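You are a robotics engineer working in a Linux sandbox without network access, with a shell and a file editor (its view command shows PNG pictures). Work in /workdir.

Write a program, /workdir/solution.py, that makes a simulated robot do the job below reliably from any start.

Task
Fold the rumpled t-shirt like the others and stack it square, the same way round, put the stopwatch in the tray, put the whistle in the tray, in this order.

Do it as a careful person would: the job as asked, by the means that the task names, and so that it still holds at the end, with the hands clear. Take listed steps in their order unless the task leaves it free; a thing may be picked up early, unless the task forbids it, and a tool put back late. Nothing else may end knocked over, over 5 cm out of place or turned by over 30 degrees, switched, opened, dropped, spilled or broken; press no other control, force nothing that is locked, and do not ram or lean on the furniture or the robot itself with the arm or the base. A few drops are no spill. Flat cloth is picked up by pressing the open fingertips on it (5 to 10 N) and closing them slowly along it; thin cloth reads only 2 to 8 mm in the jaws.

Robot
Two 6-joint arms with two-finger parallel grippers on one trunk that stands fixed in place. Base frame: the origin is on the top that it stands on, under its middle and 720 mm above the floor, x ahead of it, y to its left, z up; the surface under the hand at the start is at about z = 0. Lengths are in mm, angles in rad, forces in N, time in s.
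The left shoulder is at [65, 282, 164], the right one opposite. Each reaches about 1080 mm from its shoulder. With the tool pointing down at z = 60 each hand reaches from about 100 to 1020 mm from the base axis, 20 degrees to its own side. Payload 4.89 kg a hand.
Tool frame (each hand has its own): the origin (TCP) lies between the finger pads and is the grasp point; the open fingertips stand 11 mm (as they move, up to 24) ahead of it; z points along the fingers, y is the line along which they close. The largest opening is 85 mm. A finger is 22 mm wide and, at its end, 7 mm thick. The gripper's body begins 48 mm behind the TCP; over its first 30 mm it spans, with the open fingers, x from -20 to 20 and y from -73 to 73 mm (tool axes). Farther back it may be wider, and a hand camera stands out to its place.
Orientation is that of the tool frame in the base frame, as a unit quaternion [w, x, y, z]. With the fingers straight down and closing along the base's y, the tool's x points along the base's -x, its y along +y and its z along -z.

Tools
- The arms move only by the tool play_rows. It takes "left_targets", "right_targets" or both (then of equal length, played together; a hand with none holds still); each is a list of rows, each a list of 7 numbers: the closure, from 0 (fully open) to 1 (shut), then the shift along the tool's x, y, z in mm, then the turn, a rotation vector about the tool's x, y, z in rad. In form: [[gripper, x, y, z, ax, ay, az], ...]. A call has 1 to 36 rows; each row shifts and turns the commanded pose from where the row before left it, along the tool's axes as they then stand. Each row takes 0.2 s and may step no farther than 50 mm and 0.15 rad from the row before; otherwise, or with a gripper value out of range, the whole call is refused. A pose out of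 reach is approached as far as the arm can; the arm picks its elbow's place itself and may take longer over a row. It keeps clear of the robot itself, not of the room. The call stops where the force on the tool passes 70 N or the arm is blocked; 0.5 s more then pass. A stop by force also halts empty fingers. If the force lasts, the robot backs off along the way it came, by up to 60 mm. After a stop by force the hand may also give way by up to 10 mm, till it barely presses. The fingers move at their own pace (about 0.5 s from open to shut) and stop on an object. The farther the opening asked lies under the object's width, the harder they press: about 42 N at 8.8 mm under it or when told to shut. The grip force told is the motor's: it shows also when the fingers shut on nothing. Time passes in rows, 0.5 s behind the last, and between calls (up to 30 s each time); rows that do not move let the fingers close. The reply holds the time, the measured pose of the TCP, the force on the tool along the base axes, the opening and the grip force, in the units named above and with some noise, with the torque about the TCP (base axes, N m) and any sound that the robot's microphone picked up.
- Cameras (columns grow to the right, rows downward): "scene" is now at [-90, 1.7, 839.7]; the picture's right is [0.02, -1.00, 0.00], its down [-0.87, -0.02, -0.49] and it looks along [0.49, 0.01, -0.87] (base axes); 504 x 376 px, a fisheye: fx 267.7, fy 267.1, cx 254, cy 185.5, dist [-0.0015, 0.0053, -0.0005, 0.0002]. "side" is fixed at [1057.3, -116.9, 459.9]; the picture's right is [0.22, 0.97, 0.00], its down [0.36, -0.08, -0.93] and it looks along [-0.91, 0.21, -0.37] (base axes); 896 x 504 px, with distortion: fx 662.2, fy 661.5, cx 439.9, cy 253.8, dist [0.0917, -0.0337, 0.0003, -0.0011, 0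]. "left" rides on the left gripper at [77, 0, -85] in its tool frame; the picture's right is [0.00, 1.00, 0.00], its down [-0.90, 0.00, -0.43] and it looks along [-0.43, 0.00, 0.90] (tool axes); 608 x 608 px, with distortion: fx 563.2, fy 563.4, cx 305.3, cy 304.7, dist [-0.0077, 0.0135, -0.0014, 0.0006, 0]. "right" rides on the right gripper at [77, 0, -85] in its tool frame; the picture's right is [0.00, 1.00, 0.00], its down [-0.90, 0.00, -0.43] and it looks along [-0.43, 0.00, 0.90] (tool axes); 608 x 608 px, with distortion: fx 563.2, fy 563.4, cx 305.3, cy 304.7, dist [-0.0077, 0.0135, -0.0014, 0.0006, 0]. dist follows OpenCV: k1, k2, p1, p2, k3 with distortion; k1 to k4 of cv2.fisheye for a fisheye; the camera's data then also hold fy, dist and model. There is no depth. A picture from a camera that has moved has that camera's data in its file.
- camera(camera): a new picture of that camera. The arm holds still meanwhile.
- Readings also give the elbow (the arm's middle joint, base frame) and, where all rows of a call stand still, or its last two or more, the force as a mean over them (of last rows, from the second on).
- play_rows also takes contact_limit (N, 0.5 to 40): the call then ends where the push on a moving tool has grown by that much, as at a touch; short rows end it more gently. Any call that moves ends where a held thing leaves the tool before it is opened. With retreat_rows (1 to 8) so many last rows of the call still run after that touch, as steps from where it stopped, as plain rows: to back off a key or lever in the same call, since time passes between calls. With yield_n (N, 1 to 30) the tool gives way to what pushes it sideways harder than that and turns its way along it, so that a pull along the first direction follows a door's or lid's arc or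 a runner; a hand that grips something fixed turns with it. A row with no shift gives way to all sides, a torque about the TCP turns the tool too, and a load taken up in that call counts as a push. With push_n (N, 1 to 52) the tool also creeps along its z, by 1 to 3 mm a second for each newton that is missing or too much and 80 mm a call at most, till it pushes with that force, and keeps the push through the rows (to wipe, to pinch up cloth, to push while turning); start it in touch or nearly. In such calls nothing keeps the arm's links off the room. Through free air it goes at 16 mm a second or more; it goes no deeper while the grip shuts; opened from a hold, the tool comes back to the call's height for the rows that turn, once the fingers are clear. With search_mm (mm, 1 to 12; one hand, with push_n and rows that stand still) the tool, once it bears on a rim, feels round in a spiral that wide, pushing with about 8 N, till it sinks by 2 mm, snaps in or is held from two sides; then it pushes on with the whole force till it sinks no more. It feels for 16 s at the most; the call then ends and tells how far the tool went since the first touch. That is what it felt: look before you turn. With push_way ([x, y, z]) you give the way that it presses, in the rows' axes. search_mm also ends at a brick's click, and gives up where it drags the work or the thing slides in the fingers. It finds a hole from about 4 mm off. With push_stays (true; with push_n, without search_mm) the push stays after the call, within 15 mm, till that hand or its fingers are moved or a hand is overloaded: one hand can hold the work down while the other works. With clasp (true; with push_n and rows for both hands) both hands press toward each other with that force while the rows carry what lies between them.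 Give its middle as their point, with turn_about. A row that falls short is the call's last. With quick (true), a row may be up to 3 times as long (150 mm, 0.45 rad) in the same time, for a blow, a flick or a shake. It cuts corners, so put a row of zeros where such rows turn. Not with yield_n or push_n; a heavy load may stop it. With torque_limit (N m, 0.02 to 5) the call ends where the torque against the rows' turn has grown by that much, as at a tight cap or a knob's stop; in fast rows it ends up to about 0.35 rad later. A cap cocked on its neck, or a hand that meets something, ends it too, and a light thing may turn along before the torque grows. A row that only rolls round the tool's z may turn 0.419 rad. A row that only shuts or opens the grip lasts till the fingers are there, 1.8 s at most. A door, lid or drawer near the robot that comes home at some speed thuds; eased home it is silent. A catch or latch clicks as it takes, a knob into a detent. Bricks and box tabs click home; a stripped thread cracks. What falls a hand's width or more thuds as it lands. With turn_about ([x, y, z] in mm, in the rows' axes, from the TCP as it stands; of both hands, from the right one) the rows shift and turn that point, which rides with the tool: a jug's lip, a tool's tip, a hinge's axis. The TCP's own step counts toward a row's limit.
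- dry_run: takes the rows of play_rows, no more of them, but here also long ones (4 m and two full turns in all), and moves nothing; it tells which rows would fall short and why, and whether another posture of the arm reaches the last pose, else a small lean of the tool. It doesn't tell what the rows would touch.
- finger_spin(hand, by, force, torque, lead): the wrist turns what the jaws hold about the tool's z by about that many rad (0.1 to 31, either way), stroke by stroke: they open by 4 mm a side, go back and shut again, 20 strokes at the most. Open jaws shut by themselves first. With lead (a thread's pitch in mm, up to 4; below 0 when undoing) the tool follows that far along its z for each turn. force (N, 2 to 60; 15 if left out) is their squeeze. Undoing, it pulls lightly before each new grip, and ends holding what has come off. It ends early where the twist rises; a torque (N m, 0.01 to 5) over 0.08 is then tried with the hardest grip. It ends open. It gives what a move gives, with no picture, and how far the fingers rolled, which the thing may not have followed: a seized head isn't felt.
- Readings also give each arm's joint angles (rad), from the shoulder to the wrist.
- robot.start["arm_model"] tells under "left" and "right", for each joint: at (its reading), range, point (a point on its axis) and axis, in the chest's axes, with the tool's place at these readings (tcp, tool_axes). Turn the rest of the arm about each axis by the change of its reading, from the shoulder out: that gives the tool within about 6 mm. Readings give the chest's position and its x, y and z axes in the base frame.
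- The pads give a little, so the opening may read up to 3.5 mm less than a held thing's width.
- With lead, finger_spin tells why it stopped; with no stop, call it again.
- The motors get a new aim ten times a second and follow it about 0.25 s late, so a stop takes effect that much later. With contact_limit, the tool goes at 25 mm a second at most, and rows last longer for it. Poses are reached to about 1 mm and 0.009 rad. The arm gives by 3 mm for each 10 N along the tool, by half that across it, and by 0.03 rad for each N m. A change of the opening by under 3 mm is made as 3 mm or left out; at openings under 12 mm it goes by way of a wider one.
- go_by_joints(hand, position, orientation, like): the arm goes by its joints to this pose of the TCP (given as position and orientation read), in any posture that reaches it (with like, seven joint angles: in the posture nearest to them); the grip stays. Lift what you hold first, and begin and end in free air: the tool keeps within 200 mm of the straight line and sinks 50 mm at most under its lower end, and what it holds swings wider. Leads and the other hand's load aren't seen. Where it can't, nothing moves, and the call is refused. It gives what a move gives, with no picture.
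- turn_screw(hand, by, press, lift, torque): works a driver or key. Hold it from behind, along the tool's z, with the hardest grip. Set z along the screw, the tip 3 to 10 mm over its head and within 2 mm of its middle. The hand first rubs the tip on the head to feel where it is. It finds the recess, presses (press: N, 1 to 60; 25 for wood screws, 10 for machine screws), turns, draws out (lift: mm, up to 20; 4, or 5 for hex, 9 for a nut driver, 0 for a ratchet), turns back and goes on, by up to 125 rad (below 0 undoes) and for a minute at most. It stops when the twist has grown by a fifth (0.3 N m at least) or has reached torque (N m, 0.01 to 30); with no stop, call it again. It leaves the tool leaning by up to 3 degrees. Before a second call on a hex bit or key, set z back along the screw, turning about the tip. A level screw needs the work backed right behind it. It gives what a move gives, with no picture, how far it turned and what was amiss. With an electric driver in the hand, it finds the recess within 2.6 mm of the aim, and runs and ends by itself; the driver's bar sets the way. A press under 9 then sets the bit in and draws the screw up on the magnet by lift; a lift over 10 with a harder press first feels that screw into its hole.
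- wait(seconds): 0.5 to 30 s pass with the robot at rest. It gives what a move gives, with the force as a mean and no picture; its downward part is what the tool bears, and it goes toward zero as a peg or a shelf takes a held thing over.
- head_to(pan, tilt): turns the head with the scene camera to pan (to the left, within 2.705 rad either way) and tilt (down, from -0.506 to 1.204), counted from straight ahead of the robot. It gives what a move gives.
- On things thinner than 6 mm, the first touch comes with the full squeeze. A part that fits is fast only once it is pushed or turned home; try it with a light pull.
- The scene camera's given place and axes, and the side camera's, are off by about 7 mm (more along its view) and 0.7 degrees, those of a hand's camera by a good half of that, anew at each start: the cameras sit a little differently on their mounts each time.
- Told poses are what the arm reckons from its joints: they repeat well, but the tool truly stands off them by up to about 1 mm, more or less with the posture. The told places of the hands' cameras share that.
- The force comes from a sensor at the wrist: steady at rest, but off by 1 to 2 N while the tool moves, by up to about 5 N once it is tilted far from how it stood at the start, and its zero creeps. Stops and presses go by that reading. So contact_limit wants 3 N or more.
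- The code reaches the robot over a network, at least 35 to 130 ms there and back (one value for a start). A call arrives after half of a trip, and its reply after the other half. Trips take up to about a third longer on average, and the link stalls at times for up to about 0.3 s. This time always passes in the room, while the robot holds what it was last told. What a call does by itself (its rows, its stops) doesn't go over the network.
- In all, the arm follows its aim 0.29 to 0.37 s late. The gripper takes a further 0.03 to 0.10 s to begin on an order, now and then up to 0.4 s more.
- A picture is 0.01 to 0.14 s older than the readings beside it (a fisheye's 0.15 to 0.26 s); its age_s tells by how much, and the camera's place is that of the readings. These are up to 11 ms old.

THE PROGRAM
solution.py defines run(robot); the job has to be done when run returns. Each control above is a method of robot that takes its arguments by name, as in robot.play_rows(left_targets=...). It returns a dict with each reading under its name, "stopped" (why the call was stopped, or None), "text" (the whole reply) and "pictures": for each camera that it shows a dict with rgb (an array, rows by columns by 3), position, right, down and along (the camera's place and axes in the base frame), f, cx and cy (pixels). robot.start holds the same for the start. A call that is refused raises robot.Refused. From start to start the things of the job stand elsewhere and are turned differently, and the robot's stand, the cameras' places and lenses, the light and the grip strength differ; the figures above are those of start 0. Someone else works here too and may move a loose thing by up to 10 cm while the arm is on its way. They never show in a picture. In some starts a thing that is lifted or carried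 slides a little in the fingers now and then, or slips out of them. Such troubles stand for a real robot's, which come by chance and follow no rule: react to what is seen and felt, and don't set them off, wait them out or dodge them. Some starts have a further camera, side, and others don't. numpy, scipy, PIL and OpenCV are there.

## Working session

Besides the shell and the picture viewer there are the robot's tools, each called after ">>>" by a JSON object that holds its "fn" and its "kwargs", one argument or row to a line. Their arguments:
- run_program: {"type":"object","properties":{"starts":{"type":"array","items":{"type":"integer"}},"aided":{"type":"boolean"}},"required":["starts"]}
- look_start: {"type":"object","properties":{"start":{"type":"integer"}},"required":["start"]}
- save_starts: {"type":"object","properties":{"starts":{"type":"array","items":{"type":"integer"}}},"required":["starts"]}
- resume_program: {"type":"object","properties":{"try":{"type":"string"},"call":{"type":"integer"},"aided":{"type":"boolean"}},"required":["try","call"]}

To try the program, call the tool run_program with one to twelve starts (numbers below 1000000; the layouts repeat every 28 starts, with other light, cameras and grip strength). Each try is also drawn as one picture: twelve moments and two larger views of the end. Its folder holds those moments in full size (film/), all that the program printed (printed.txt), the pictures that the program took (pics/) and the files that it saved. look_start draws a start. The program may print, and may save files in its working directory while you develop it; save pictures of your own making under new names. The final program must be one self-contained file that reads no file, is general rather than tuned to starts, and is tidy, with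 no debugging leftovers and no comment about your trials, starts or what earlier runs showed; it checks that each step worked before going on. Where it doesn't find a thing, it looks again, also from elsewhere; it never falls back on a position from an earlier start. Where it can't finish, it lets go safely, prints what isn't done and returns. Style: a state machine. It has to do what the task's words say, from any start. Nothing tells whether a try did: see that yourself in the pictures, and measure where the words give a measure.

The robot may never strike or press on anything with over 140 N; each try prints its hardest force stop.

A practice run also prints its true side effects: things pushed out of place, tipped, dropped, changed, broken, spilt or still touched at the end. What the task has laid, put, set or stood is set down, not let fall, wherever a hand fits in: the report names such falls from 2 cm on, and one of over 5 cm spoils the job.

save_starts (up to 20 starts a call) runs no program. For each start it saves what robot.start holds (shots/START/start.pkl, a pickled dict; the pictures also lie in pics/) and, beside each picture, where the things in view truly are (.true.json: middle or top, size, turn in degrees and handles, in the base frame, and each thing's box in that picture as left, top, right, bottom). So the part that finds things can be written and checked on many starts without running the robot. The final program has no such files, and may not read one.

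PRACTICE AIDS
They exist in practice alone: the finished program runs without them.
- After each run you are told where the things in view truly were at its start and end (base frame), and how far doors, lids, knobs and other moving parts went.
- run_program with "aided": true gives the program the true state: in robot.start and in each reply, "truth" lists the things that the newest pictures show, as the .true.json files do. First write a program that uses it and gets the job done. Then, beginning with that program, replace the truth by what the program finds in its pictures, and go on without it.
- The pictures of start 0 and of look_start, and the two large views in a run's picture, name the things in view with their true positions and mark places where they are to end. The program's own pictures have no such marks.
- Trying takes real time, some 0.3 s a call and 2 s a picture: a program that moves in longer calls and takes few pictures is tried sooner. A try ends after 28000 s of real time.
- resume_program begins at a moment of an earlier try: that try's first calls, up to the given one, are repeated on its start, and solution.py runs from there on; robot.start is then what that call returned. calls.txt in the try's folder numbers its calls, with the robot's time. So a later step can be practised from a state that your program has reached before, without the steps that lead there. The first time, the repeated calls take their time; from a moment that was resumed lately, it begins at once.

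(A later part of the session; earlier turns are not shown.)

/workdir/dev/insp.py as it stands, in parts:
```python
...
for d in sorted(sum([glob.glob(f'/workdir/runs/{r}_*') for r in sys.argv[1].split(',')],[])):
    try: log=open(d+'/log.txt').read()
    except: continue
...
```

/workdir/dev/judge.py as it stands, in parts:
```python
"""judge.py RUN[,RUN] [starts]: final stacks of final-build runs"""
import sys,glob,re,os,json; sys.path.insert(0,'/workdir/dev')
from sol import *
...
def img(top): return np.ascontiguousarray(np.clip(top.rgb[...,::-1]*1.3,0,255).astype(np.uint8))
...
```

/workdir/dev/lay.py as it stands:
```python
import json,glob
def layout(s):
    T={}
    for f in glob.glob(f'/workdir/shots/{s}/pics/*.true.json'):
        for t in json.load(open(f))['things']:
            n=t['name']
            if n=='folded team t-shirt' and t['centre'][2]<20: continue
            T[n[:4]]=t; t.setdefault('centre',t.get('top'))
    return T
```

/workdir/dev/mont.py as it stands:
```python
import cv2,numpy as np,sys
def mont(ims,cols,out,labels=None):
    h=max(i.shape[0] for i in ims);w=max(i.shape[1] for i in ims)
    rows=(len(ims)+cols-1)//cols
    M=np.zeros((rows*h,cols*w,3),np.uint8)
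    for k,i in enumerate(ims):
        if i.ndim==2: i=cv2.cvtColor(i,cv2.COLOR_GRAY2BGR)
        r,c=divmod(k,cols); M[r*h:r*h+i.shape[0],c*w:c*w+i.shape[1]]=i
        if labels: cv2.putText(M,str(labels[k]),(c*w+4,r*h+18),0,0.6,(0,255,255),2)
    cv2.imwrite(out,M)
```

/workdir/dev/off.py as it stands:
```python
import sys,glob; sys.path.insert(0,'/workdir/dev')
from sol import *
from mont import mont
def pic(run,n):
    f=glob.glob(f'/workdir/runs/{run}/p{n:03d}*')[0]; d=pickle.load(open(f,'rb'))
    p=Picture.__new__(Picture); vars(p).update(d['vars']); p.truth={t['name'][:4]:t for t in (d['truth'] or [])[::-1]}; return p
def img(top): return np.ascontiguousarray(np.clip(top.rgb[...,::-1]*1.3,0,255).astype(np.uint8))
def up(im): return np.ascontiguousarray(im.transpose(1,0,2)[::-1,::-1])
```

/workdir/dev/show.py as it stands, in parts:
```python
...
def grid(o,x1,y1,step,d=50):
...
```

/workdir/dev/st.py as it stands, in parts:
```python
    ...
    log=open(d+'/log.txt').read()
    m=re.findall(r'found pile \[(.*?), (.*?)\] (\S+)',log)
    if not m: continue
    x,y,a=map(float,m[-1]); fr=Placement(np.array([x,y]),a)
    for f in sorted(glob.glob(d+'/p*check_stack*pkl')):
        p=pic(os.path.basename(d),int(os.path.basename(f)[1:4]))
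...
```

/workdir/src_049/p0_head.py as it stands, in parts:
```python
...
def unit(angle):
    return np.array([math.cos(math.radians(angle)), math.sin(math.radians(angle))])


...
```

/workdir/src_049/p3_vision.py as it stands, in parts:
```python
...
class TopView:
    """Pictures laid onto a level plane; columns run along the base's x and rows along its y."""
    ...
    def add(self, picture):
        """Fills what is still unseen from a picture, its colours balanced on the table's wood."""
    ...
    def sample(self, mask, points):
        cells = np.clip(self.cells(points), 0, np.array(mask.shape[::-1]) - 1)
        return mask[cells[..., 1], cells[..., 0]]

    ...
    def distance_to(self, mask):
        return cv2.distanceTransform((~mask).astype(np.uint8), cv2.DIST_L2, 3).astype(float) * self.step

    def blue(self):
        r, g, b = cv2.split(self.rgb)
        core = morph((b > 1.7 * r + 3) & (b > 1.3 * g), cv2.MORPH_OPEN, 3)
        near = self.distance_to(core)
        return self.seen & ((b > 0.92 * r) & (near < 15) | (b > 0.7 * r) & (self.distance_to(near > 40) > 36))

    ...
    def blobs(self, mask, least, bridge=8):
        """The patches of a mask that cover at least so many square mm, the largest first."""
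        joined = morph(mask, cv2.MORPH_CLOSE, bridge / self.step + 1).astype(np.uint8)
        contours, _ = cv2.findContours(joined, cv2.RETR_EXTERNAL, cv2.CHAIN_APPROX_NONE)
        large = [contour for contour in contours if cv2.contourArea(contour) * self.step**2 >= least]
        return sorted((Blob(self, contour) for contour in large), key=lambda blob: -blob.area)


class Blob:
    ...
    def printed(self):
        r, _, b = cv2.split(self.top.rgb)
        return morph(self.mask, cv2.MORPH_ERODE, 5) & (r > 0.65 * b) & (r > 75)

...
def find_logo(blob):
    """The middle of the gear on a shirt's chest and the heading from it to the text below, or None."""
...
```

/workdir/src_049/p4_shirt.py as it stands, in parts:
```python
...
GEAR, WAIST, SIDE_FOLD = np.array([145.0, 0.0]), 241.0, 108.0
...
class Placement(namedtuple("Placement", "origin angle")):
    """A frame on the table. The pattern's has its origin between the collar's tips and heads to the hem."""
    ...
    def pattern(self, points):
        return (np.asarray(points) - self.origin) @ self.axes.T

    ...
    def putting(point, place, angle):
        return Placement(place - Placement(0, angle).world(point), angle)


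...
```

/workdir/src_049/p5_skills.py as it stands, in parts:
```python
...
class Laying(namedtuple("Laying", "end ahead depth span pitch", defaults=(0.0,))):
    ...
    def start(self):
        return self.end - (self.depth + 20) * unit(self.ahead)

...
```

View /workdir/v/a.png

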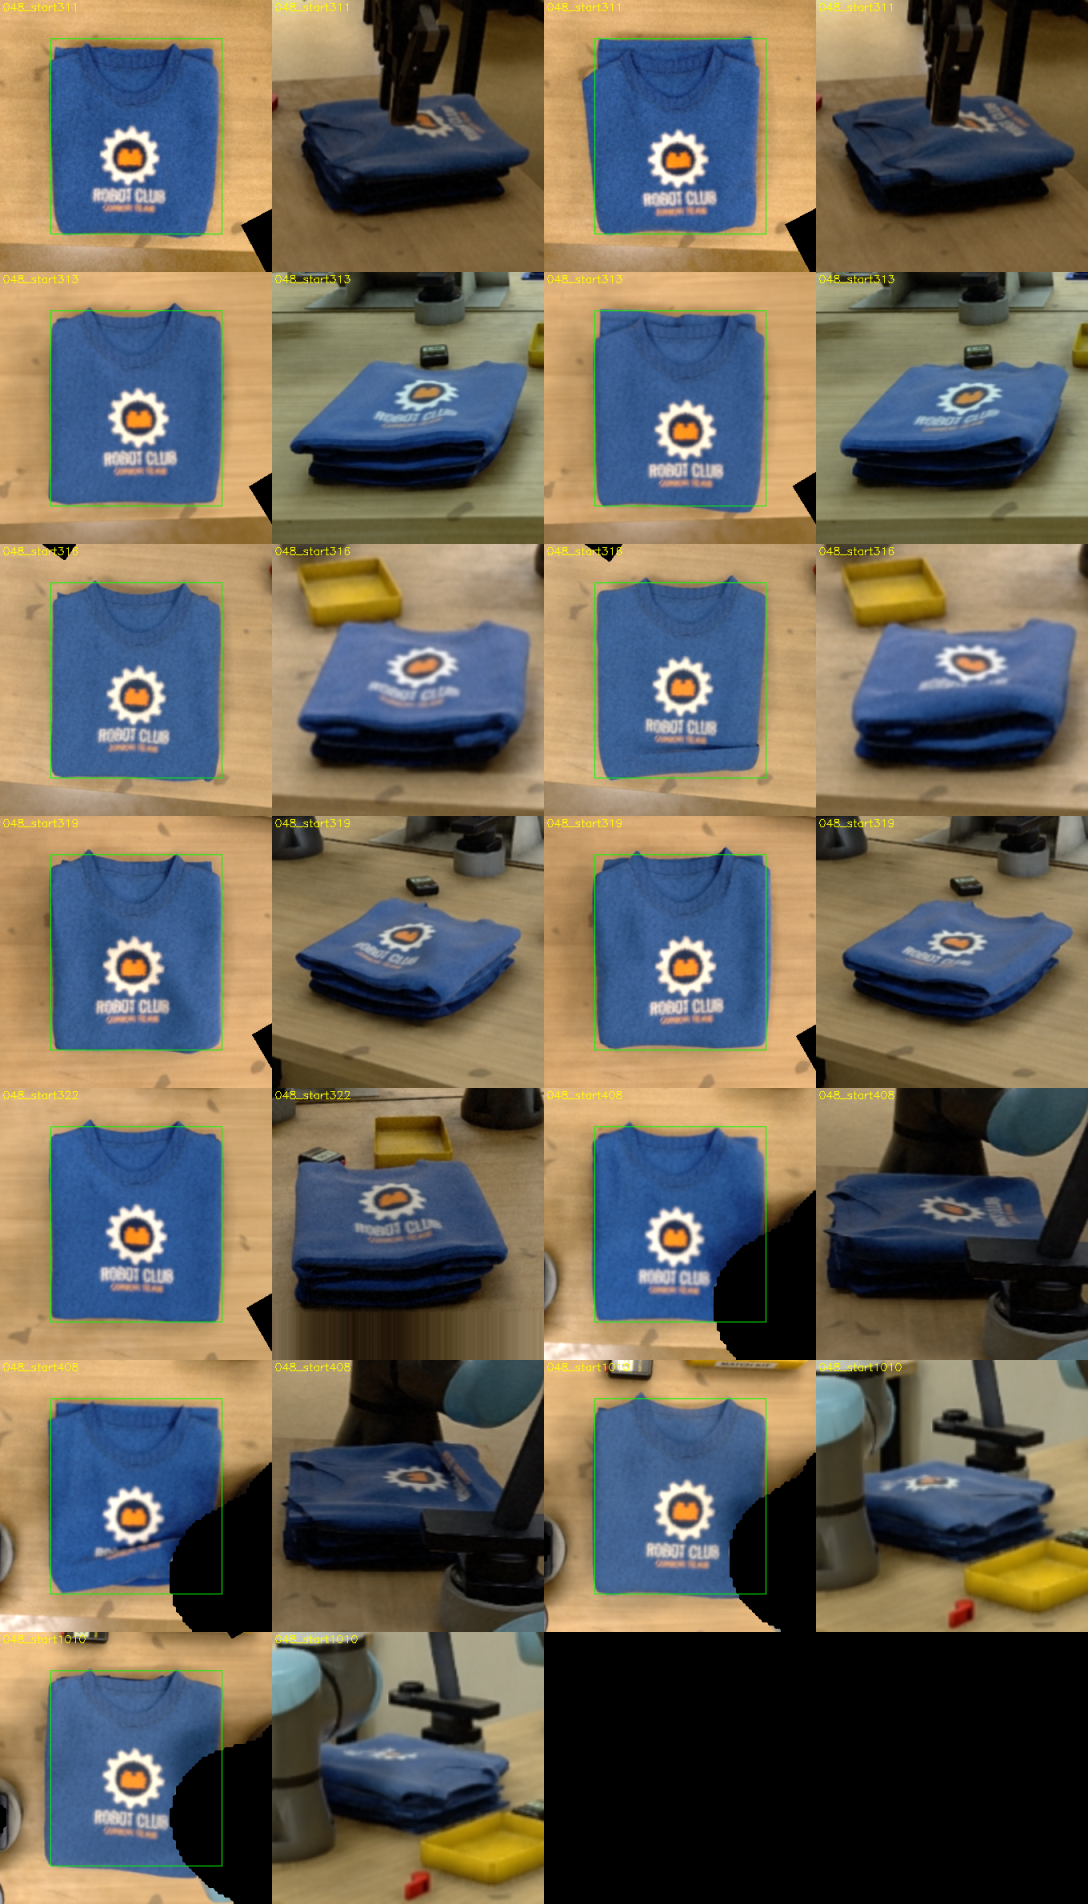

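```bash
cd /workdir && cat > dev/pleat.py <<'E'
import sys,glob,re,os; sys.path.insert(0,'/workdir/dev')
from off import *
import judge as J
def pleats(blob,logo,thr=0.8):
    top=blob.top
    shade=cv2.GaussianBlur(top.rgb[...,2],(0,0),1.2/top.step)
    k=cv2.getStructuringElement(cv2.MORPH_ELLIPSE,(int(10/top.step)|1,)*2)
    around=cv2.morphologyEx(shade,cv2.MORPH_CLOSE,k)
    plain=(top.distance_to(~blob.mask)>14)&(top.distance_to(blob.printed())>7)
    plain&=(top.grid[...,:2]-logo.centre)@unit(logo.angle)>-55
    m=plain&(shade<thr*around)
    return m
rows=[]
for d in sorted(glob.glob('/workdir/runs/0[34]*')):
    if not os.path.exists(d+'/log.txt'): continue
    m=re.findall(r'found pile \[(.*?), (.*?)\] (\S+)',open(d+'/log.txt').read())
    if not m: continue
    x,y,a=map(float,m[-1]); fr=Placement(np.array([x,y]),a)
    for f in sorted(glob.glob(d+'/p*check_stack*pkl')):
        if 'side' in f or 'scene' in f: continue
        try: p=pic(os.path.basename(d),int(os.path.basename(f)[1:4]))
        except Exception as e: continue
        top=TopView(fr.origin-300,fr.origin+300,2.0,59).add(p)
        blob=next((b for b in top.blobs(top.blue(),30000) if top.sample(b.mask,fr.origin)),None); lg=blob and find_logo(blob)
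        if not lg: continue
        lg=lg._replace(angle=fr.angle)
        v=[int(pleats(blob,lg,t).sum()*4) for t in (0.9,0.85,0.8)]
        im=img(top); im[pleats(blob,lg,0.9)]=(0,0,255); im=cv2.resize(im[65:-65,65:-65],(300,300)); cv2.putText(im,os.path.basename(d)+str(v),(3,13),0,0.45,(0,255,255),1)
        rows.append((v,os.path.basename(d),os.path.basename(f)[:4],int(blob.printed().sum()*4),im))
rows.sort(key=lambda r:-r[0][0]); print(len(rows))
for r in rows[:24]: print(r[:4])
mont([r[4] for r in rows[:12]],4,'/workdir/v/a.png')
E
python3 dev/pleat.py
```

```text
109
([448, 272, 176], '048_start316', 'p051', 5764)
([144, 116, 92], '036_start180', 'p019', 5636)
([60, 48, 32], '048_start408', 'p047', 4012)
([4, 0, 0], '030_start6', 'p016', 6168)
([4, 0, 0], '032_start80', 'p018', 6080)
([0, 0, 0], '030_start10', 'p018', 5836)
([0, 0, 0], '030_start11', 'p017', 5952)
([0, 0, 0], '030_start13', 'p017', 6248)
([0, 0, 0], '030_start4', 'p017', 5888)
([0, 0, 0], '030_start5', 'p022', 5828)
([0, 0, 0], '030_start9', 'p018', 6080)
([0, 0, 0], '032_start70', 'p017', 5844)
([0, 0, 0], '032_start71', 'p017', 6028)
([0, 0, 0], '032_start72', 'p018', 5356)
([0, 0, 0], '032_start72', 'p022', 5968)
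([0, 0, 0], '032_start73', 'p017', 5752)
([0, 0, 0], '032_start74', 'p017', 6092)
([0, 0, 0], '032_start75', 'p017', 5988)
([0, 0, 0], '032_start76', 'p017', 5812)
([0, 0, 0], '032_start78', 'p017', 5624)
([0, 0, 0], '032_start79', 'p016', 5616)
([0, 0, 0], '032_start81', 'p017', 6096)
([0, 0, 0], '032_start83', 'p017', 6072)
([0, 0, 0], '033_start58', 'p019', 5756)
```

View /workdir/v/a.png

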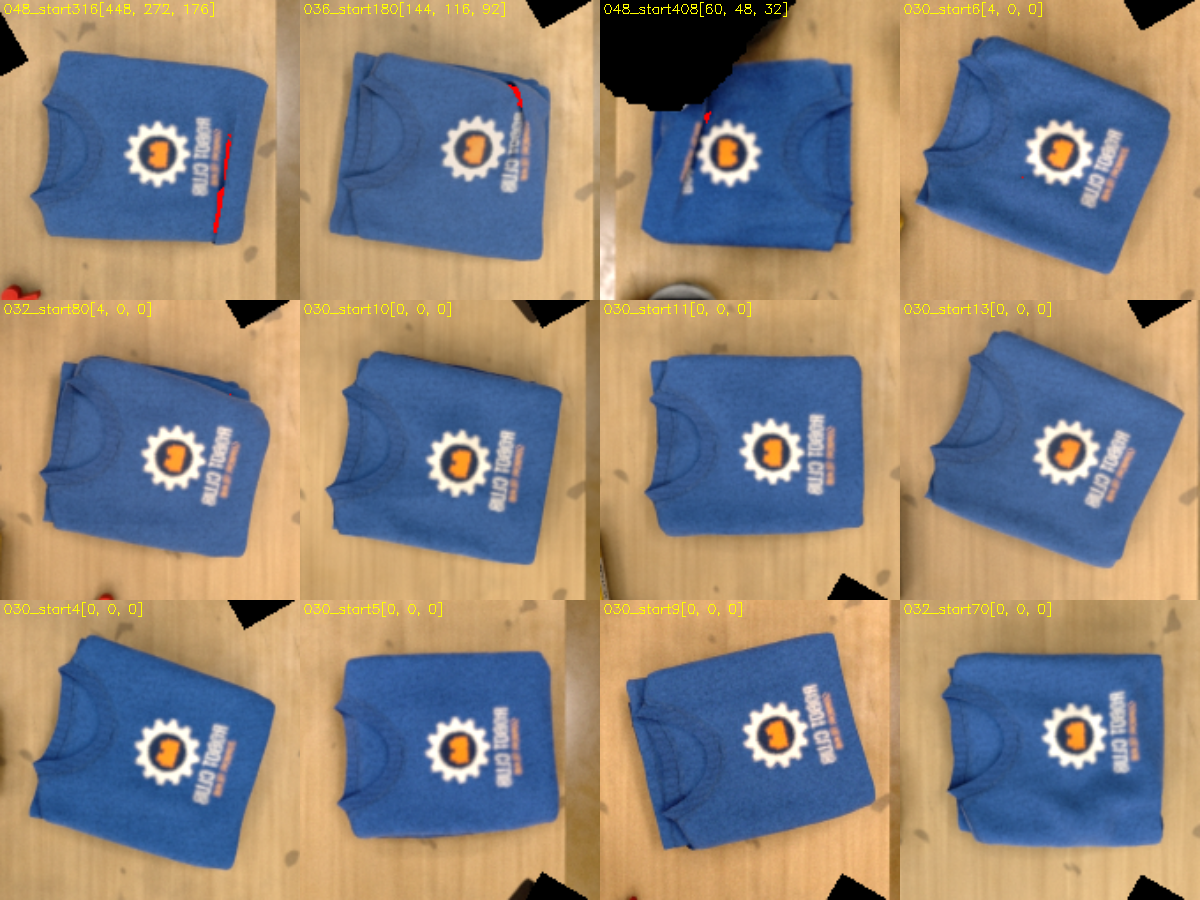

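```bash
cd /workdir && sed -n 1,60p runs/048_start316/log.txt | cut -c1-200 | tail -45; cat dev/insp.py; cat src/p9_dev.py; grep -n "#D" src/p6_job.py | head -30
```

```text
  found pile [524.35, 279.56] 5.49 235.5 211.57
  picture 7 scene
  rows 5 t 16.0 | l [538.0, 381.0, 258.0] [0.0, 0.1, -0.1] 85.2 | r [538.0, -381.0, 257.0] [0.6, 0.5, -0.2] 85.2
  picture 8 scene
  lane -213.0 edge 669.0 side 691.0 {}
STATE inspect 16.0
  rows 7 t 18.7 | l [538.0, 381.0, 258.0] [-0.5, 0.0, 0.0] 85.2 | r [446.0, -116.0, 340.0] [0.0, -0.5, -0.1] 85.2
  picture 9 right
  SHIRT area 36472 box [438.72, -146.03] 236.08 221.11 match 0.18 logo False [394.24, -330.5] 117.64 ([392.0, -184.0, 2.0], 80.0, 0.2)
  flat 0.38 0.0 [20.0, 150.0] share 0.21 creases 0.12 [0.0, 0.79]
STATE hang_out 18.7
  plan (('right', 0),) spare 22.77 cost 2.91
  rows 7 t 21.5 | l [538.0, 380.0, 258.0] [-0.1, 0.1, 0.0] 85.2 | r [450.0, -276.0, 105.0] [0.1, 0.9, -0.1] 56.0
  rows 5 t 23.2 | r [450.0, -276.0, 20.0] [-0.9, 0.0, 1.0] 56.0
  rows 1 t 24.1 | r [450.0, -276.0, 20.0] [-1.7, 0.1, 4.9] 56.4
  rows 10 t 32.3 | r [450.0, -276.0, 25.0] [0.6, -0.3, -0.4] 2.8
  rows 17 t 36.5 | r [450.0, -8.0, 705.0] [-0.4, -0.7, -0.2] 2.8
  picture 10 side
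  rows 24 t 42.1 | r [460.0, -539.0, 194.0] [0.3, 0.0, 0.7] 2.8
  rows 11 t 45.2 | l [488.0, -98.0, 274.0] [0.7, 0.5, 0.2] 85.2 | r [459.0, -539.0, 194.0] [0.1, 0.0, 0.6] 2.8
  picture 11 left
  T tail hem apart 209.67 [[391, -304, 20], [497, -124, 2], [430, -284, 1], [459, -544, 192]] [443.0, -436.0, 31.0] 193.0 [[497.0, -112.0, 2.0], [382.0, -148.0, 5.0], [359.0, -480.0, 6.0], [460.0, -54
  plan (('left', 1), ('right', 0)) spare 64.96 cost 1.33
  tail tip [477.75, -123.84]
  rows 5 t 47.6 | l [479.0, -123.0, 81.0] [-0.2, 0.4, 0.0] 50.4 | r [460.0, -538.0, 194.0] [-0.2, -0.1, 0.5] 2.8
  rows 4 t 49.1 | l [479.0, -123.0, 23.0] [-0.9, 0.9, 5.1] 50.8
  rows 9 t 56.9 | l [479.0, -123.0, 27.0] [-0.7, 0.2, 0.4] 3.2
  rows 17 t 61.0 | l [257.0, -36.0, 414.0] [-0.2, 0.4, -1.3] 3.2 | r [262.0, -460.0, 417.0] [-1.3, 0.0, -0.6] 2.8
  rows 1 t 61.9 | l [257.0, -26.0, 413.0] [-0.1, -0.2, -1.2] 3.2 | r [261.0, -471.0, 417.0] [0.1, 0.4, -0.3] 2.8
  rows 1 t 62.8 | l [257.0, -16.0, 414.0] [-0.3, 0.0, -0.6] 3.2 | r [261.0, -481.0, 417.0] [-0.4, 0.9, 0.4] 2.8
  rows 1 t 63.7 | l [257.0, -6.0, 414.0] [0.0, -0.7, -0.5] 3.2 | r [261.0, -491.0, 416.0] [0.1, 0.6, -0.4] 2.8
  rows 1 t 64.6 | l [257.0, 4.0, 413.0] [-0.3, -0.5, -1.0] 3.2 | r [262.0, -501.0, 416.0] [0.3, 0.8, -0.2] 2.8
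  rows 1 t 65.5 | l [256.0, 14.0, 414.0] [-0.4, -0.5, -0.6] 3.2 | r [262.0, -510.0, 417.0] [-0.4, 0.2, -0.3] 2.8
  rows 1 t 66.4 | l [256.0, 24.0, 413.0] [-0.1, -0.3, -0.6] 3.2 | r [262.0, -520.0, 417.0] [-0.2, 1.2, 0.2] 2.8
  stretch 550 [-0.2, 0.3, 0.45, 0.65, 0.65, 0.35, 0.75]
  picture 12 side
  plan (('left', 1), ('right', 0)) spare 61.09 cost 0.59
  rows 17 t 70.8 | l [606.0, 24.0, 32.0] [-0.6, 0.0, -0.1] 3.2 | r [606.0, -526.0, 32.0] [-1.0, 0.2, 0.4] 2.8
  rows 4 t 72.3 | l [636.0, 25.0, 96.0] [0.0, 0.4, -0.5] 26.4 | r [635.0, -526.0, 97.0] [0.1, -0.1, -1.0] 26.0
STATE inspect 72.3
  rows 13 t 75.8 | l [382.0, 66.0, 258.0] [-0.3, 0.3, 0.0] 26.4 | r [451.0, -218.0, 525.0] [-0.3, -0.4, -0.8] 85.2
  picture 13 right
  SHIRT area 123656 box [456.37, -247.05] 563.8 353.35 match 0.61 logo True [359.16, -392.55] 39.3 ([377.0, -388.0, 2.0], 30.0, 0.67)
  flat 1.0 0.09 [150.0, 86.0] share 0.71 creases 0.01 [1.0, 0.77]
STATE spread 75.8
import glob,re,sys
R=[]
for d in sorted(sum([glob.glob(f'/workdir/runs/{r}_*') for r in sys.argv[1].split(',')],[])):
    try: log=open(d+'/log.txt').read()
    except: continue
    P=log.split('STATE inspect')[1:]; I=[]
    for p in P:
        m=re.search(r'match (\S+) logo (\w+).*?share (\S+)',p,re.S); n=re.search(r'STATE (\w+)',p); e=re.search(r'  spread (\w+).*ahead (\S+)',p)
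        I.append((m and (m.group(2)[0],float(m.group(1)),float(m.group(3))),n and n.group(1),e and e.groups(),'SETBACK' in p))
    for k,(a,b) in enumerate(zip(I,I[1:])):
        if a[0] and a[1]=='spread':
            rest=[x[1] for x in I[k+1:]]; n=next((i for i,x in enumerate(rest) if x!='spread'),len(rest)-1)
            R.append((a[0],a[2],a[3],b[0],f'{n}+{rest[n]}',d[14:]))
ok=[r for r in R if r[4]=='0+halve' and r[0][1]>0.5]
print(len(ok),'good first time with match>0.5', sum(r[0][0]=='T' for r in ok),'with logo')
for r in sorted((r for r in R if r not in ok),key=lambda r:r[0]): print(*r)
#DEV
#DEV
STATE = [""]  #DEV
FORCE_SIDE = FORCE_UNSTACK = False  #DEV
def draw(shirt, senses):  #DEV
    top = shirt.blob.top  #DEV
    im = np.ascontiguousarray(np.clip(top.rgb[..., ::-1] * 1.25, 0, 255).astype(np.uint8))  #DEV
    cv2.polylines(im, [top.cells(shirt.placement.world(PATTERN))], True, (0, 255, 0) if shirt.logo else (0, 0, 255))  #DEV
    c = top.cells(shirt.blob.centre)  #DEV
    im = cv2.getRectSubPix(im, (280, 320), (float(c[0]), float(c[1])))  #DEV
    cv2.imwrite(f"d{senses.count:03d}_{STATE[0]}.png", im.transpose(1, 0, 2)[::-1, ::-1])  #DEV
    t = [t for t in senses.truth or [] if "rumpled" in t["name"]]  #DEV
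    note("  SHIRT area", int(shirt.blob.area), "box", shirt.blob.centre, shirt.blob.length, shirt.blob.width, "match", shirt.match, "logo", bool(shirt.logo), shirt.placement.origin, shirt.placement.angle, *[(x["neck"], x["top_z"], x["lies_open"]) for x in t])  #DEV
import os, random  #DEV
VAR = {k: random.SystemRandom().choice(v) for k, v in dict().items()}  #DEV
def truth(job, tag):  #DEV
    for t in job.senses.truth or []:  #DEV
        if "rumpled" in t["name"]:  #DEV
            K = np.array(t["own_corners"]); note("  T", tag, "hem apart", float(norm(K[0] - K[1])), K.astype(int).tolist(), t["neck"], t["top_z"], t["corners"])  #DEV
LIMIT = 800  #DEV
43:            STATE[0] = state  #DEV
44:            note("STATE", state, self.arms.reading["time"])  #DEV
45:            if self.arms.reading["time"] > LIMIT and "t-shirt" not in self.done and state in ("hang_out", "spread", "unstack"): break  #DEV
49:                if not isinstance(setback, Setback): note("CRASH", __import__("traceback").format_exc())  #DEV
50:                note("SETBACK", setback)  #DEV
139:        note("  lane", self.lane, "edge", self.senses.table_edge, "side", self.table_side, VAR)  #DEV
192:        draw(self.shirt, self.senses)  #DEV
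195:            truth(self, "halved")  #DEV
244:        self.senses.peek()  #DEV
250:        truth(self, "tail")  #DEV
266:        note("  tail tip", tip)  #DEV
272:        self.senses.peek()  #DEV
282:            if FORCE_SIDE and self.entered["spread"] == 1 and edge.name == "top": continue  #DEV
298:        note("  spread", name, stations[0].tips, "from", stations[0].ahead, "ahead", laying.ahead)  #DEV
323:        note("  stack from", stations[0].tips, "side", 1 if stations is options[0] else -1)  #DEV
330:        self.senses.peek()  #DEV
331:        truth(self, "hang")  #DEV
366:        truth(self, "end")  #DEV
367:        self.senses.peek()  #DEV
368:        if FORCE_UNSTACK and not self.entered["unstack"]: is_neat_stack(top, frame); return "unstack"  #DEV
389:            note("  inside?", item.name, frame.pattern(thing.centre))  #DEV
401:        note("  move", move.cost, move.manner, move.grip, move.poses[-1][0])  #DEV
410:            if seen: note("  seen", seen.centre, seen.angle, seen.length, seen.width, [t["centre"] + [t["yaw"]] for t in self.senses.truth or [] if t["name"] == item.name])  #DEV
433:        note("  tray mismatch", tray_mismatch(top, self.tray))  #DEV
437:        note("  touched", touched, arms.aim[hand][0][2] - place[2])  #DEV
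```

```bash
cd /workdir && cat > dev/pleat2.py <<'E'
import sys,glob,re,os; sys.path.insert(0,'/workdir/dev')
from off import *
def pleats(blob,pl,thr=0.85):
    top=blob.top
    shade=cv2.GaussianBlur(top.rgb[...,2],(0,0),1.2/top.step)
    k=cv2.getStructuringElement(cv2.MORPH_ELLIPSE,(int(10/top.step)|1,)*2)
    around=cv2.morphologyEx(shade,cv2.MORPH_CLOSE,k)
    plain=(top.distance_to(~blob.mask)>14)&(top.distance_to(blob.printed())>7)
    loc=pl.pattern(top.grid[...,:2])
    plain&=(loc[...,0]>90)&(loc[...,0]<260)&(abs(loc[...,1])<110)
    return plain&(shade<thr*around)
R={'halve':[],'stack':[]}
for d in sorted(glob.glob('/workdir/runs/0[34]*')):
    if not os.path.exists(d+'/log.txt'): continue
    for part in open(d+'/log.txt').read().split('STATE inspect')[1:]:
        n=re.search(r'STATE (\w+)',part)
        if not n or n.group(1) not in R: continue
        part=part[:n.start()]; ns=[int(a) for a,c in re.findall(r'picture (\d+) (left|right)',part)]
        c=np.array(re.search(r'box \[(.*?), (.*?)\]',part).groups(),float)
        top=TopView(c-380,c+380,2.0,7)
        try:
            for k in ns: top.add(pic(os.path.basename(d),k))
        except Exception: continue
        blob=next((b for b in top.blobs(top.blue(),30000) if top.sample(b.mask,c)),None); lg=blob and find_logo(blob)
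        if not lg: continue
        pl=Placement.putting(GEAR,lg.centre,lg.angle); m=pleats(blob,pl)
        im=img(top); im[m]=(0,0,255); im=np.ascontiguousarray(im[50:-50,50:-50]); cv2.putText(im,os.path.basename(d)+f' {m.sum()*4} n{len(ns)}',(3,13),0,0.45,(0,255,255),1)
        R[n.group(1)].append((int(m.sum()*4),os.path.basename(d),ns,int(blob.printed().sum()*4),im))
ims=[]
for k,rows in R.items():
    rows.sort(key=lambda r:-r[0]); print(k,len(rows))
    for r in rows[:10]: print(r[:4])
    print('least print',sorted((r[3],r[1]) for r in rows)[:6])
    ims+=[r[4] for r in rows[:10]]
mont(ims,5,'/workdir/v/a.png')
E
python3 dev/pleat2.py
```

```text
halve 111
(304, '038_start268', [12], 3824)
(52, '048_start316', [36, 37], 4120)
(44, '033_start58', [57], 6140)
(36, '048_start313', [15, 16], 5568)
(20, '048_start1010', [40, 41], 5448)
(12, '047_start324', [16], 5704)
(4, '030_start4', [11, 12], 5180)
(4, '047_start1010', [16, 17], 6060)
(4, '048_start408', [15], 5508)
(0, '030_start10', [12, 13], 5812)
least print [(3824, '038_start268'), (4120, '048_start316'), (4944, '032_start73'), (4952, '037_start213'), (4952, '037_start217'), (4960, '048_start316')]
stack 108
(208, '035_start129', [13], 5720)
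(0, '030_start10', [15], 6312)
(0, '030_start11', [14], 5640)
(0, '030_start13', [14], 6308)
(0, '030_start16', [15], 5912)
(0, '030_start4', [14], 5716)
(0, '030_start5', [19], 6040)
(0, '030_start6', [13], 5924)
(0, '030_start9', [15], 6300)
(0, '032_start70', [14], 6092)
least print [(5264, '038_start263'), (5516, '048_start408'), (5588, '032_start78'), (5612, '048_start322'), (5616, '037_start217'), (5640, '030_start11')]
```

View /workdir/v/a.png

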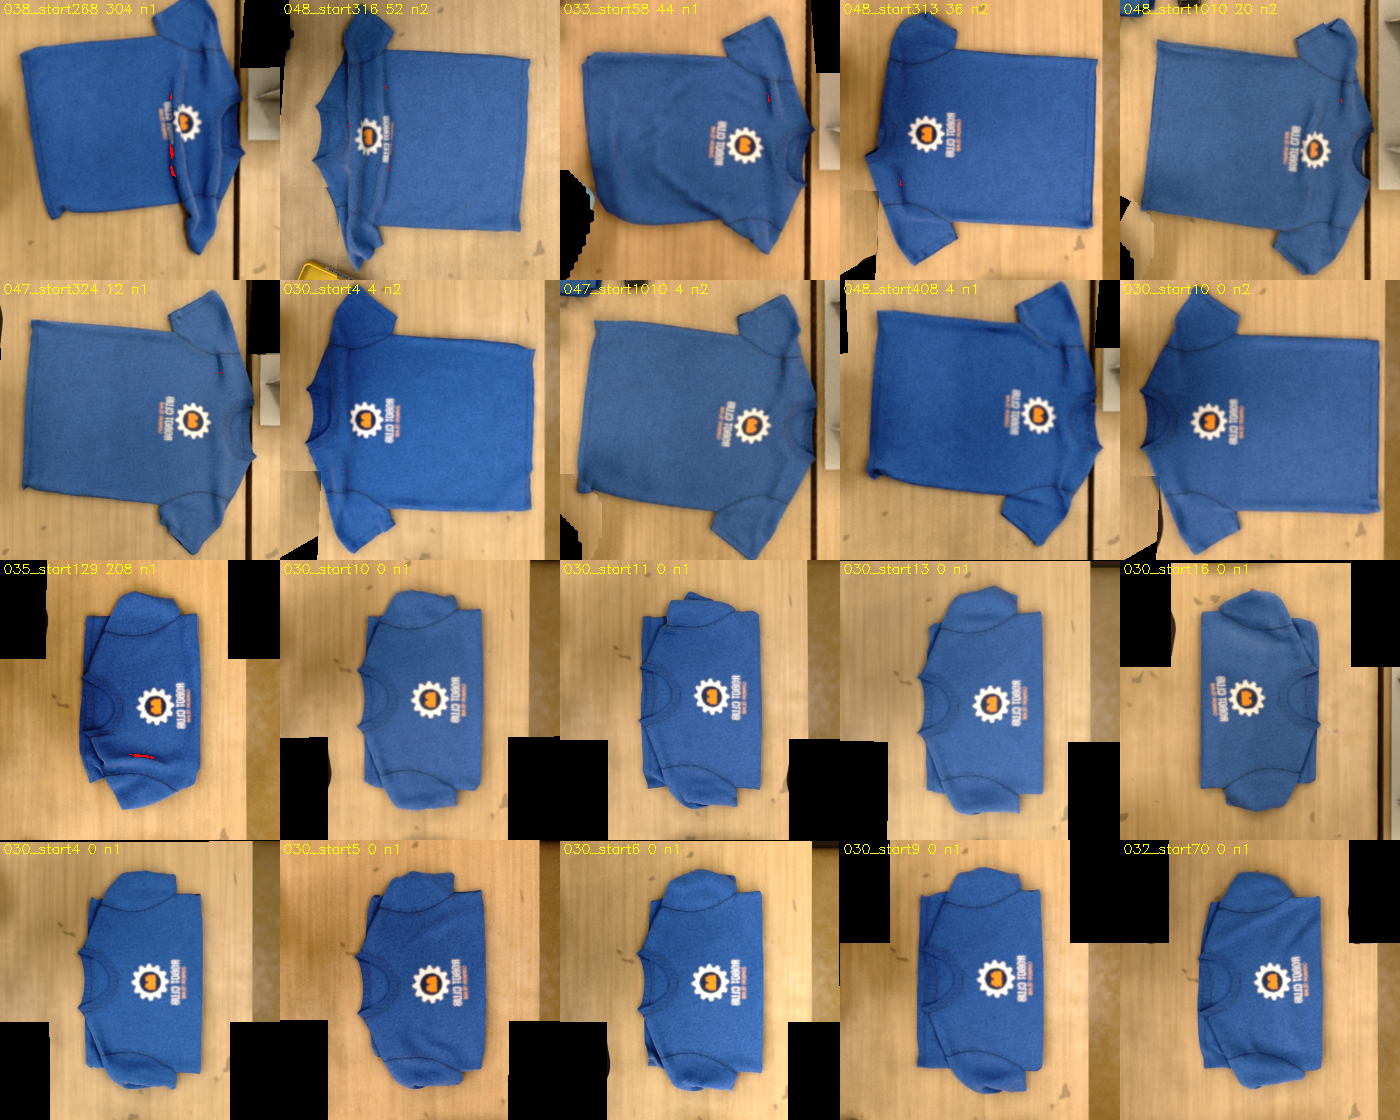

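```bash
cd /workdir && for s in 316 408; do echo == $s; awk '/STATE halve/{buf=""} {buf=buf"\n"$0} END{print buf}' runs/048_start$s/log.txt | cut -c1-230 | head -42; ls runs/048_start$s | grep -E '^(p04|p05|d04)' | tr '\n' ' '; done; python3 - <<'E'
import sys; sys.path.insert(0,'dev')
from off import *
ims=[]
for s,ds,n in ((316,(46,48),50),(408,None,46)):
    fs=sorted(glob.glob(f'runs/048_start{s}/d*_inspect.png'))[-2:]
    for f in fs: ims.append(cv2.resize(cv2.imread(f),(420,480)))
    p=pic(f'048_start{s}',n); ims.append(cv2.resize(np.ascontiguousarray(p.rgb[...,::-1]),(853,480)))
cv2.imwrite('v/a.png',np.vstack([np.hstack(ims[:3]),np.hstack(ims[3:])]))
E
```

```text
== 316

STATE halve 463.7
  plan (('left', 1), ('right', 0)) spare 64.91 cost 1.07
  rows 10 t 468.7 | l [419.0, -70.0, 86.0] [-0.4, 0.3, -1.0] 32.0 | r [412.0, -369.0, 86.0] [-0.6, -0.1, -0.5] 32.4
  rows 4 t 470.2 | l [419.0, -70.0, 26.0] [-0.2, 0.8, 1.0] 32.0 | r [413.0, -369.0, 27.0] [-0.6, 0.0, -0.1] 32.4
  rows 1 t 471.1 | l [419.0, -70.0, 26.0] [-1.2, 1.1, 4.1] 32.0 | r [413.0, -369.0, 26.0] [-1.4, 0.2, 5.8] 32.8
  rows 8 t 473.9 | l [419.0, -70.0, 27.0] [-0.6, 0.8, 0.0] 2.8 | r [413.0, -369.0, 27.0] [-0.4, -0.2, 0.6] 3.6
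  rows 13 t 477.2 | l [302.0, -58.0, 314.0] [0.4, -1.9, -2.5] 2.8 | r [300.0, -368.0, 313.0] [-0.8, 0.5, -1.1] 3.6
  picture 47 side
  plan (('left', 1), ('right', 0)) spare 64.91 cost 0.06
  rows 14 t 480.9 | l [577.0, -58.0, 34.0] [0.2, -3.0, -2.4] 2.4 | r [575.0, -369.0, 36.0] [-2.0, 1.1, 0.1] 3.6
  rows 4 t 482.4 | l [607.0, -57.0, 98.0] [0.9, -2.2, -2.8] 26.4 | r [606.0, -370.0, 100.0] [-1.6, 0.1, -0.8] 25.6
STATE inspect 482.4
  rows 10 t 485.5 | l [384.0, 65.0, 260.0] [-0.2, 0.3, -1.4] 26.4 | r [449.0, -180.0, 447.0] [0.1, 0.0, -1.0] 85.2
  picture 48 right
  SHIRT area 94472 box [451.05, -209.0] 446.0 266.0 match 0.36 logo True [319.26, -203.45] -1.72 ([334.0, -199.0, 2.0], 28.0, 0.51)
  halved [26.0, 7.0, 15.0, 10.0, 35.0] [261.0, 262.0, 262.0, 263.0, 262.0] turn 2.34 3.01 creases 0.0
  T halved hem apart 327.78 [[386, -387, 2], [352, -61, 5], [459, -21, 1], [404, -395, 8]] [334.0, -199.0, 2.0] 28.0 [[574.0, -390.0, 14.0], [572.0, -31.0, 15.0], [406.0, 4.0, 19.0], [394.0, -428.0, 18.0]]
STATE stack 485.5
  rows 6 t 487.9 | l [543.0, 252.0, 335.0] [0.8, -0.7, -0.6] 85.2 | r [449.0, -180.0, 447.0] [0.3, 0.1, -0.5] 85.2
  picture 49 left
  found pile [524.67, 280.02] 5.6 235.08 211.04
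  plan (('right', 1), ('left', 1)) spare 20.23 cost 15.75
  plan (('left', 0), ('right', 0)) spare 4.56 cost 10.84
  stack from [[560.37, -312.93, 0.0], [380.88, -314.87, 0.0]] side -1
  rows 14 t 495.4 | l [563.0, -314.0, 85.0] [0.1, 0.6, -1.3] 42.0 | r [376.0, -315.0, 86.0] [-0.4, -0.3, 0.1] 42.0
  rows 4 t 496.9 | l [563.0, -314.0, 27.0] [-0.8, 1.1, 4.0] 42.0 | r [377.0, -315.0, 28.0] [-1.3, -0.4, 3.4] 42.4
  rows 1 t 497.9 | l [563.0, -314.0, 27.0] [-0.7, -0.1, 5.4] 42.0 | r [377.0, -315.0, 27.0] [-1.9, -1.0, 6.0] 42.4
  rows 8 t 506.1 | l [563.0, -314.0, 30.0] [0.1, -0.5, 1.7] 7.2 | r [377.0, -314.0, 30.0] [0.3, 0.1, 1.3] 6.4
  rows 23 t 511.4 | l [641.0, 228.0, 451.0] [0.0, -1.0, -2.2] 4.4 | r [455.0, 202.0, 452.0] [-1.0, -0.8, -0.8] 6.4
  picture 50 side
  T hang hem apart 184.21 [[455, 205, 355], [433, 187, 173], [515, 237, 68], [501, 198, 294]] [408.0, 209.0, 332.0] 446.0 [[645.0, 193.0, 379.0], [618.0, 292.0, 168.0], [394.0, 216.0, 273.0], [449.0, 175.0, 182.0]]
  rows 12 t 514.7 | l [622.0, 409.0, 297.0] [0.5, -1.0, -1.8] 4.4 | r [439.0, 378.0, 298.0] [-1.3, -1.7, -0.4] 6.0
  rows 14 t 518.3 | l [643.0, 190.0, 82.0] [1.0, -0.3, 0.0] 4.4 | r [459.0, 171.0, 84.0] [-1.8, 0.6, 0.2] 6.0
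  rows 4 t 520.0 | l [647.0, 160.0, 147.0] [1.1, -0.5, -0.5] 26.4 | r [461.0, 140.0, 147.0] [-1.2, 0.0, -0.8] 26.0
STATE pat_down 520.0
  plan (('left', 0),) spare 131.03 cost 0.37
  plan (('right', 0),) spare 51.82 cost 2.21
  rows 12 t 523.2 | l [622.0, 210.0, 136.0] [0.0, 0.4, -1.1] 23.2 | r [461.0, 141.0, 147.0] [-1.3, -0.1, -0.8] 26.0
  rows 2 t 526.8 | l [623.0, 209.0, 75.0] [-0.3, 0.8, 2.5] 23.2
  TROUBLE stopped in row 2 (left hand): the force on the tool changed by as much as was asked; the commanded pose now lies on the row's line, as far along as the tool got
  rows 2 t 528.0 | l [620.0, 210.0, 150.0] [-0.3, 0.9, -1.3] 23.2
d043_inspect.png d046_inspect.png d048_inspect.png p040_hang_out_side.pkl p041_hang_out_left.pkl p042_hang_out_side.pkl p043_inspect_right.pkl p044_spread_side.pkl p045_inspect_right.pkl p046_inspect_right.pkl p047_halve_side.pkl p048_inspect_right.pkl p049_stack_left.pkl p050_stack_side.pkl p051_check_stack_left.pkl p052_check_stack_side.pkl == 408

STATE halve 435.8
  plan (('right', 1), ('left', 1)) spare 8.58 cost 13.74
  rows 15 t 441.5 | l [589.0, 301.0, 85.0] [0.1, -1.1, 0.5] 31.9 | r [292.0, 293.0, 83.0] [0.2, -0.3, 0.2] 32.3
  rows 4 t 443.1 | l [589.0, 302.0, 27.0] [-1.4, -0.4, 6.1] 32.3 | r [292.0, 294.0, 26.0] [-1.5, -1.8, 7.4] 32.3
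  rows 8 t 446.5 | l [589.0, 302.0, 29.0] [0.0, -0.3, 1.2] 3.5 | r [292.0, 294.0, 28.0] [-0.5, 0.1, 1.2] 3.5
  rows 16 t 450.4 | l [569.0, 452.0, 310.0] [0.2, -1.7, -1.0] 3.5 | r [565.0, 136.0, 308.0] [0.6, 1.6, -1.4] 3.5
  picture 41 side
  plan (('right', 1), ('left', 1)) spare 8.58 cost 11.96
  rows 16 t 454.6 | l [299.0, 457.0, 35.0] [1.0, -1.5, 1.5] 3.3 | r [290.0, 138.0, 30.0] [1.4, 0.6, -1.5] 3.5
  rows 6 t 456.6 | l [275.0, 452.0, 98.0] [0.2, -0.4, 0.4] 26.4 | r [265.0, 138.0, 95.0] [0.5, -0.5, -1.2] 26.4
STATE inspect 456.6
  rows 9 t 459.3 | l [415.0, 329.0, 445.0] [0.2, -0.5, -0.5] 85.1 | r [385.0, -67.0, 255.0] [0.3, -0.2, -0.8] 26.4
  picture 42 left
  SHIRT area 97020 box [406.59, 293.81] 462.42 248.06 match 0.25 logo True [534.76, 296.58] -179.8 ([514.0, 297.0, 6.0], 22.0, 0.53)
  halved [13.0, 6.0, 8.0, 6.0, 6.0] [252.0, 252.0, 250.0, 249.0, 249.0] turn 1.82 0.61 creases 0.01
  T halved hem apart 332.26 [[509, 484, 3], [522, 152, 2], [413, 100, 1], [434, 489, 1]] [514.0, 297.0, 6.0] 22.0 [[283.0, 469.0, 14.0], [325.0, 79.0, 3.0], [529.0, 144.0, 2.0], [509.0, 484.0, 3.0]]
STATE stack 459.3
  routes [-44.0, -67.0, 33.0] 14
  rows 14 t 463.4 | l [99.0, -176.0, 335.0] [1.2, -0.5, 0.4] 85.1 | r [320.0, -203.0, 478.0] [0.3, -1.1, -0.5] 26.4
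  picture 43 left
  picture 44 scene
  routes [-15.0, 21.0] 20
  rows 20 t 468.9 | l [384.0, 65.0, 258.0] [-0.4, -0.9, -0.3] 85.1 | r [65.0, -171.0, 332.0] [1.3, -0.5, -0.9] 85.1
  picture 45 right
  found pile [78.66, -205.26] 182.2 235.9 212.54
  plan (('left', 1), ('right', 0)) spare 4.28 cost 38.6
  plan (('right', 1), ('left', 1)) spare 6.53 cost 20.15
  stack from [[302.64, 399.64, 0.0], [482.92, 406.0, 0.0]] side -1
  routes [-39.0, -21.0, -77.0, -41.0, -17.0, -17.0, -58.0, -78.0, 0.0] 42
  rows 42 t 481.4 | l [511.0, 469.0, 136.0] [1.3, -0.3, 0.5] 42.0 | r [311.0, 398.0, 83.0] [-0.2, -0.7, -0.2] 42.0
  rows 42 t 483.4 | l [493.0, 408.0, 85.0] [1.2, -1.1, 1.1] 42.0 | r [311.0, 398.0, 83.0] [-0.2, -0.4, -0.3] 42.0
  rows 4 t 485.0 | l [493.0, 408.0, 27.0] [-0.7, -1.4, 9.4] 42.5 | r [311.0, 398.0, 27.0] [-1.0, -1.5, 8.7] 42.5
  rows 8 t 492.4 | l [494.0, 408.0, 30.0] [0.0, -0.9, 4.9] 8.4 | r [312.0, 399.0, 30.0] [-0.5, -0.9, 4.0] 7.7
  rows 30 t 499.1 | l [170.0, -137.0, 452.0] [-1.6, -1.0, -0.5] 4.4 | r [-19.0, -146.0, 447.0] [3.4, -0.2, -0.6] 6.8
  picture 46 side
  T hang hem apart 206.84 [[197, -118, 369], [186, -103, 163], [80, -158, 72], [92, -122, 289]] [188.0, -148.0, 337.0] 443.0 [[-37.0, -115.0, 375.0], [-2.0, -211.0, 175.0], [198.0, -158.0, 279.0], [179.0, -92.0, 174.0]]
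  rows 12 t 502.4 | l [178.0, -320.0, 297.0] [-2.5, -0.7, 0.4] 4.4 | r [-18.0, -323.0, 296.0] [4.1, 0.0, -1.2] 6.8
  rows 13 t 505.8 | l [163.0, -100.0, 82.0] [-1.9, -0.8, 0.3] 4.4 | r [-31.0, -115.0, 82.0] [3.8, -1.4, -0.8] 6.8
  rows 7 t 507.9 | l [162.0, -70.0, 146.0] [0.9, -0.5, -0.3] 26.4 | r [-28.0, -96.0, 146.0] [0.7, -0.1, -1.4] 25.5
STATE pat_down 507.9
  plan (('left', 0),) spare 21.94 cost 2.25
d040_inspect.png d042_inspect.png p040_inspect_left.pkl p041_halve_side.pkl p042_inspect_left.pkl p043_stack_left.pkl p044_stack_scene.pkl p045_stack_right.pkl p046_stack_side.pkl p047_check_stack_left.pkl p048_check_stack_side.pkl 
```

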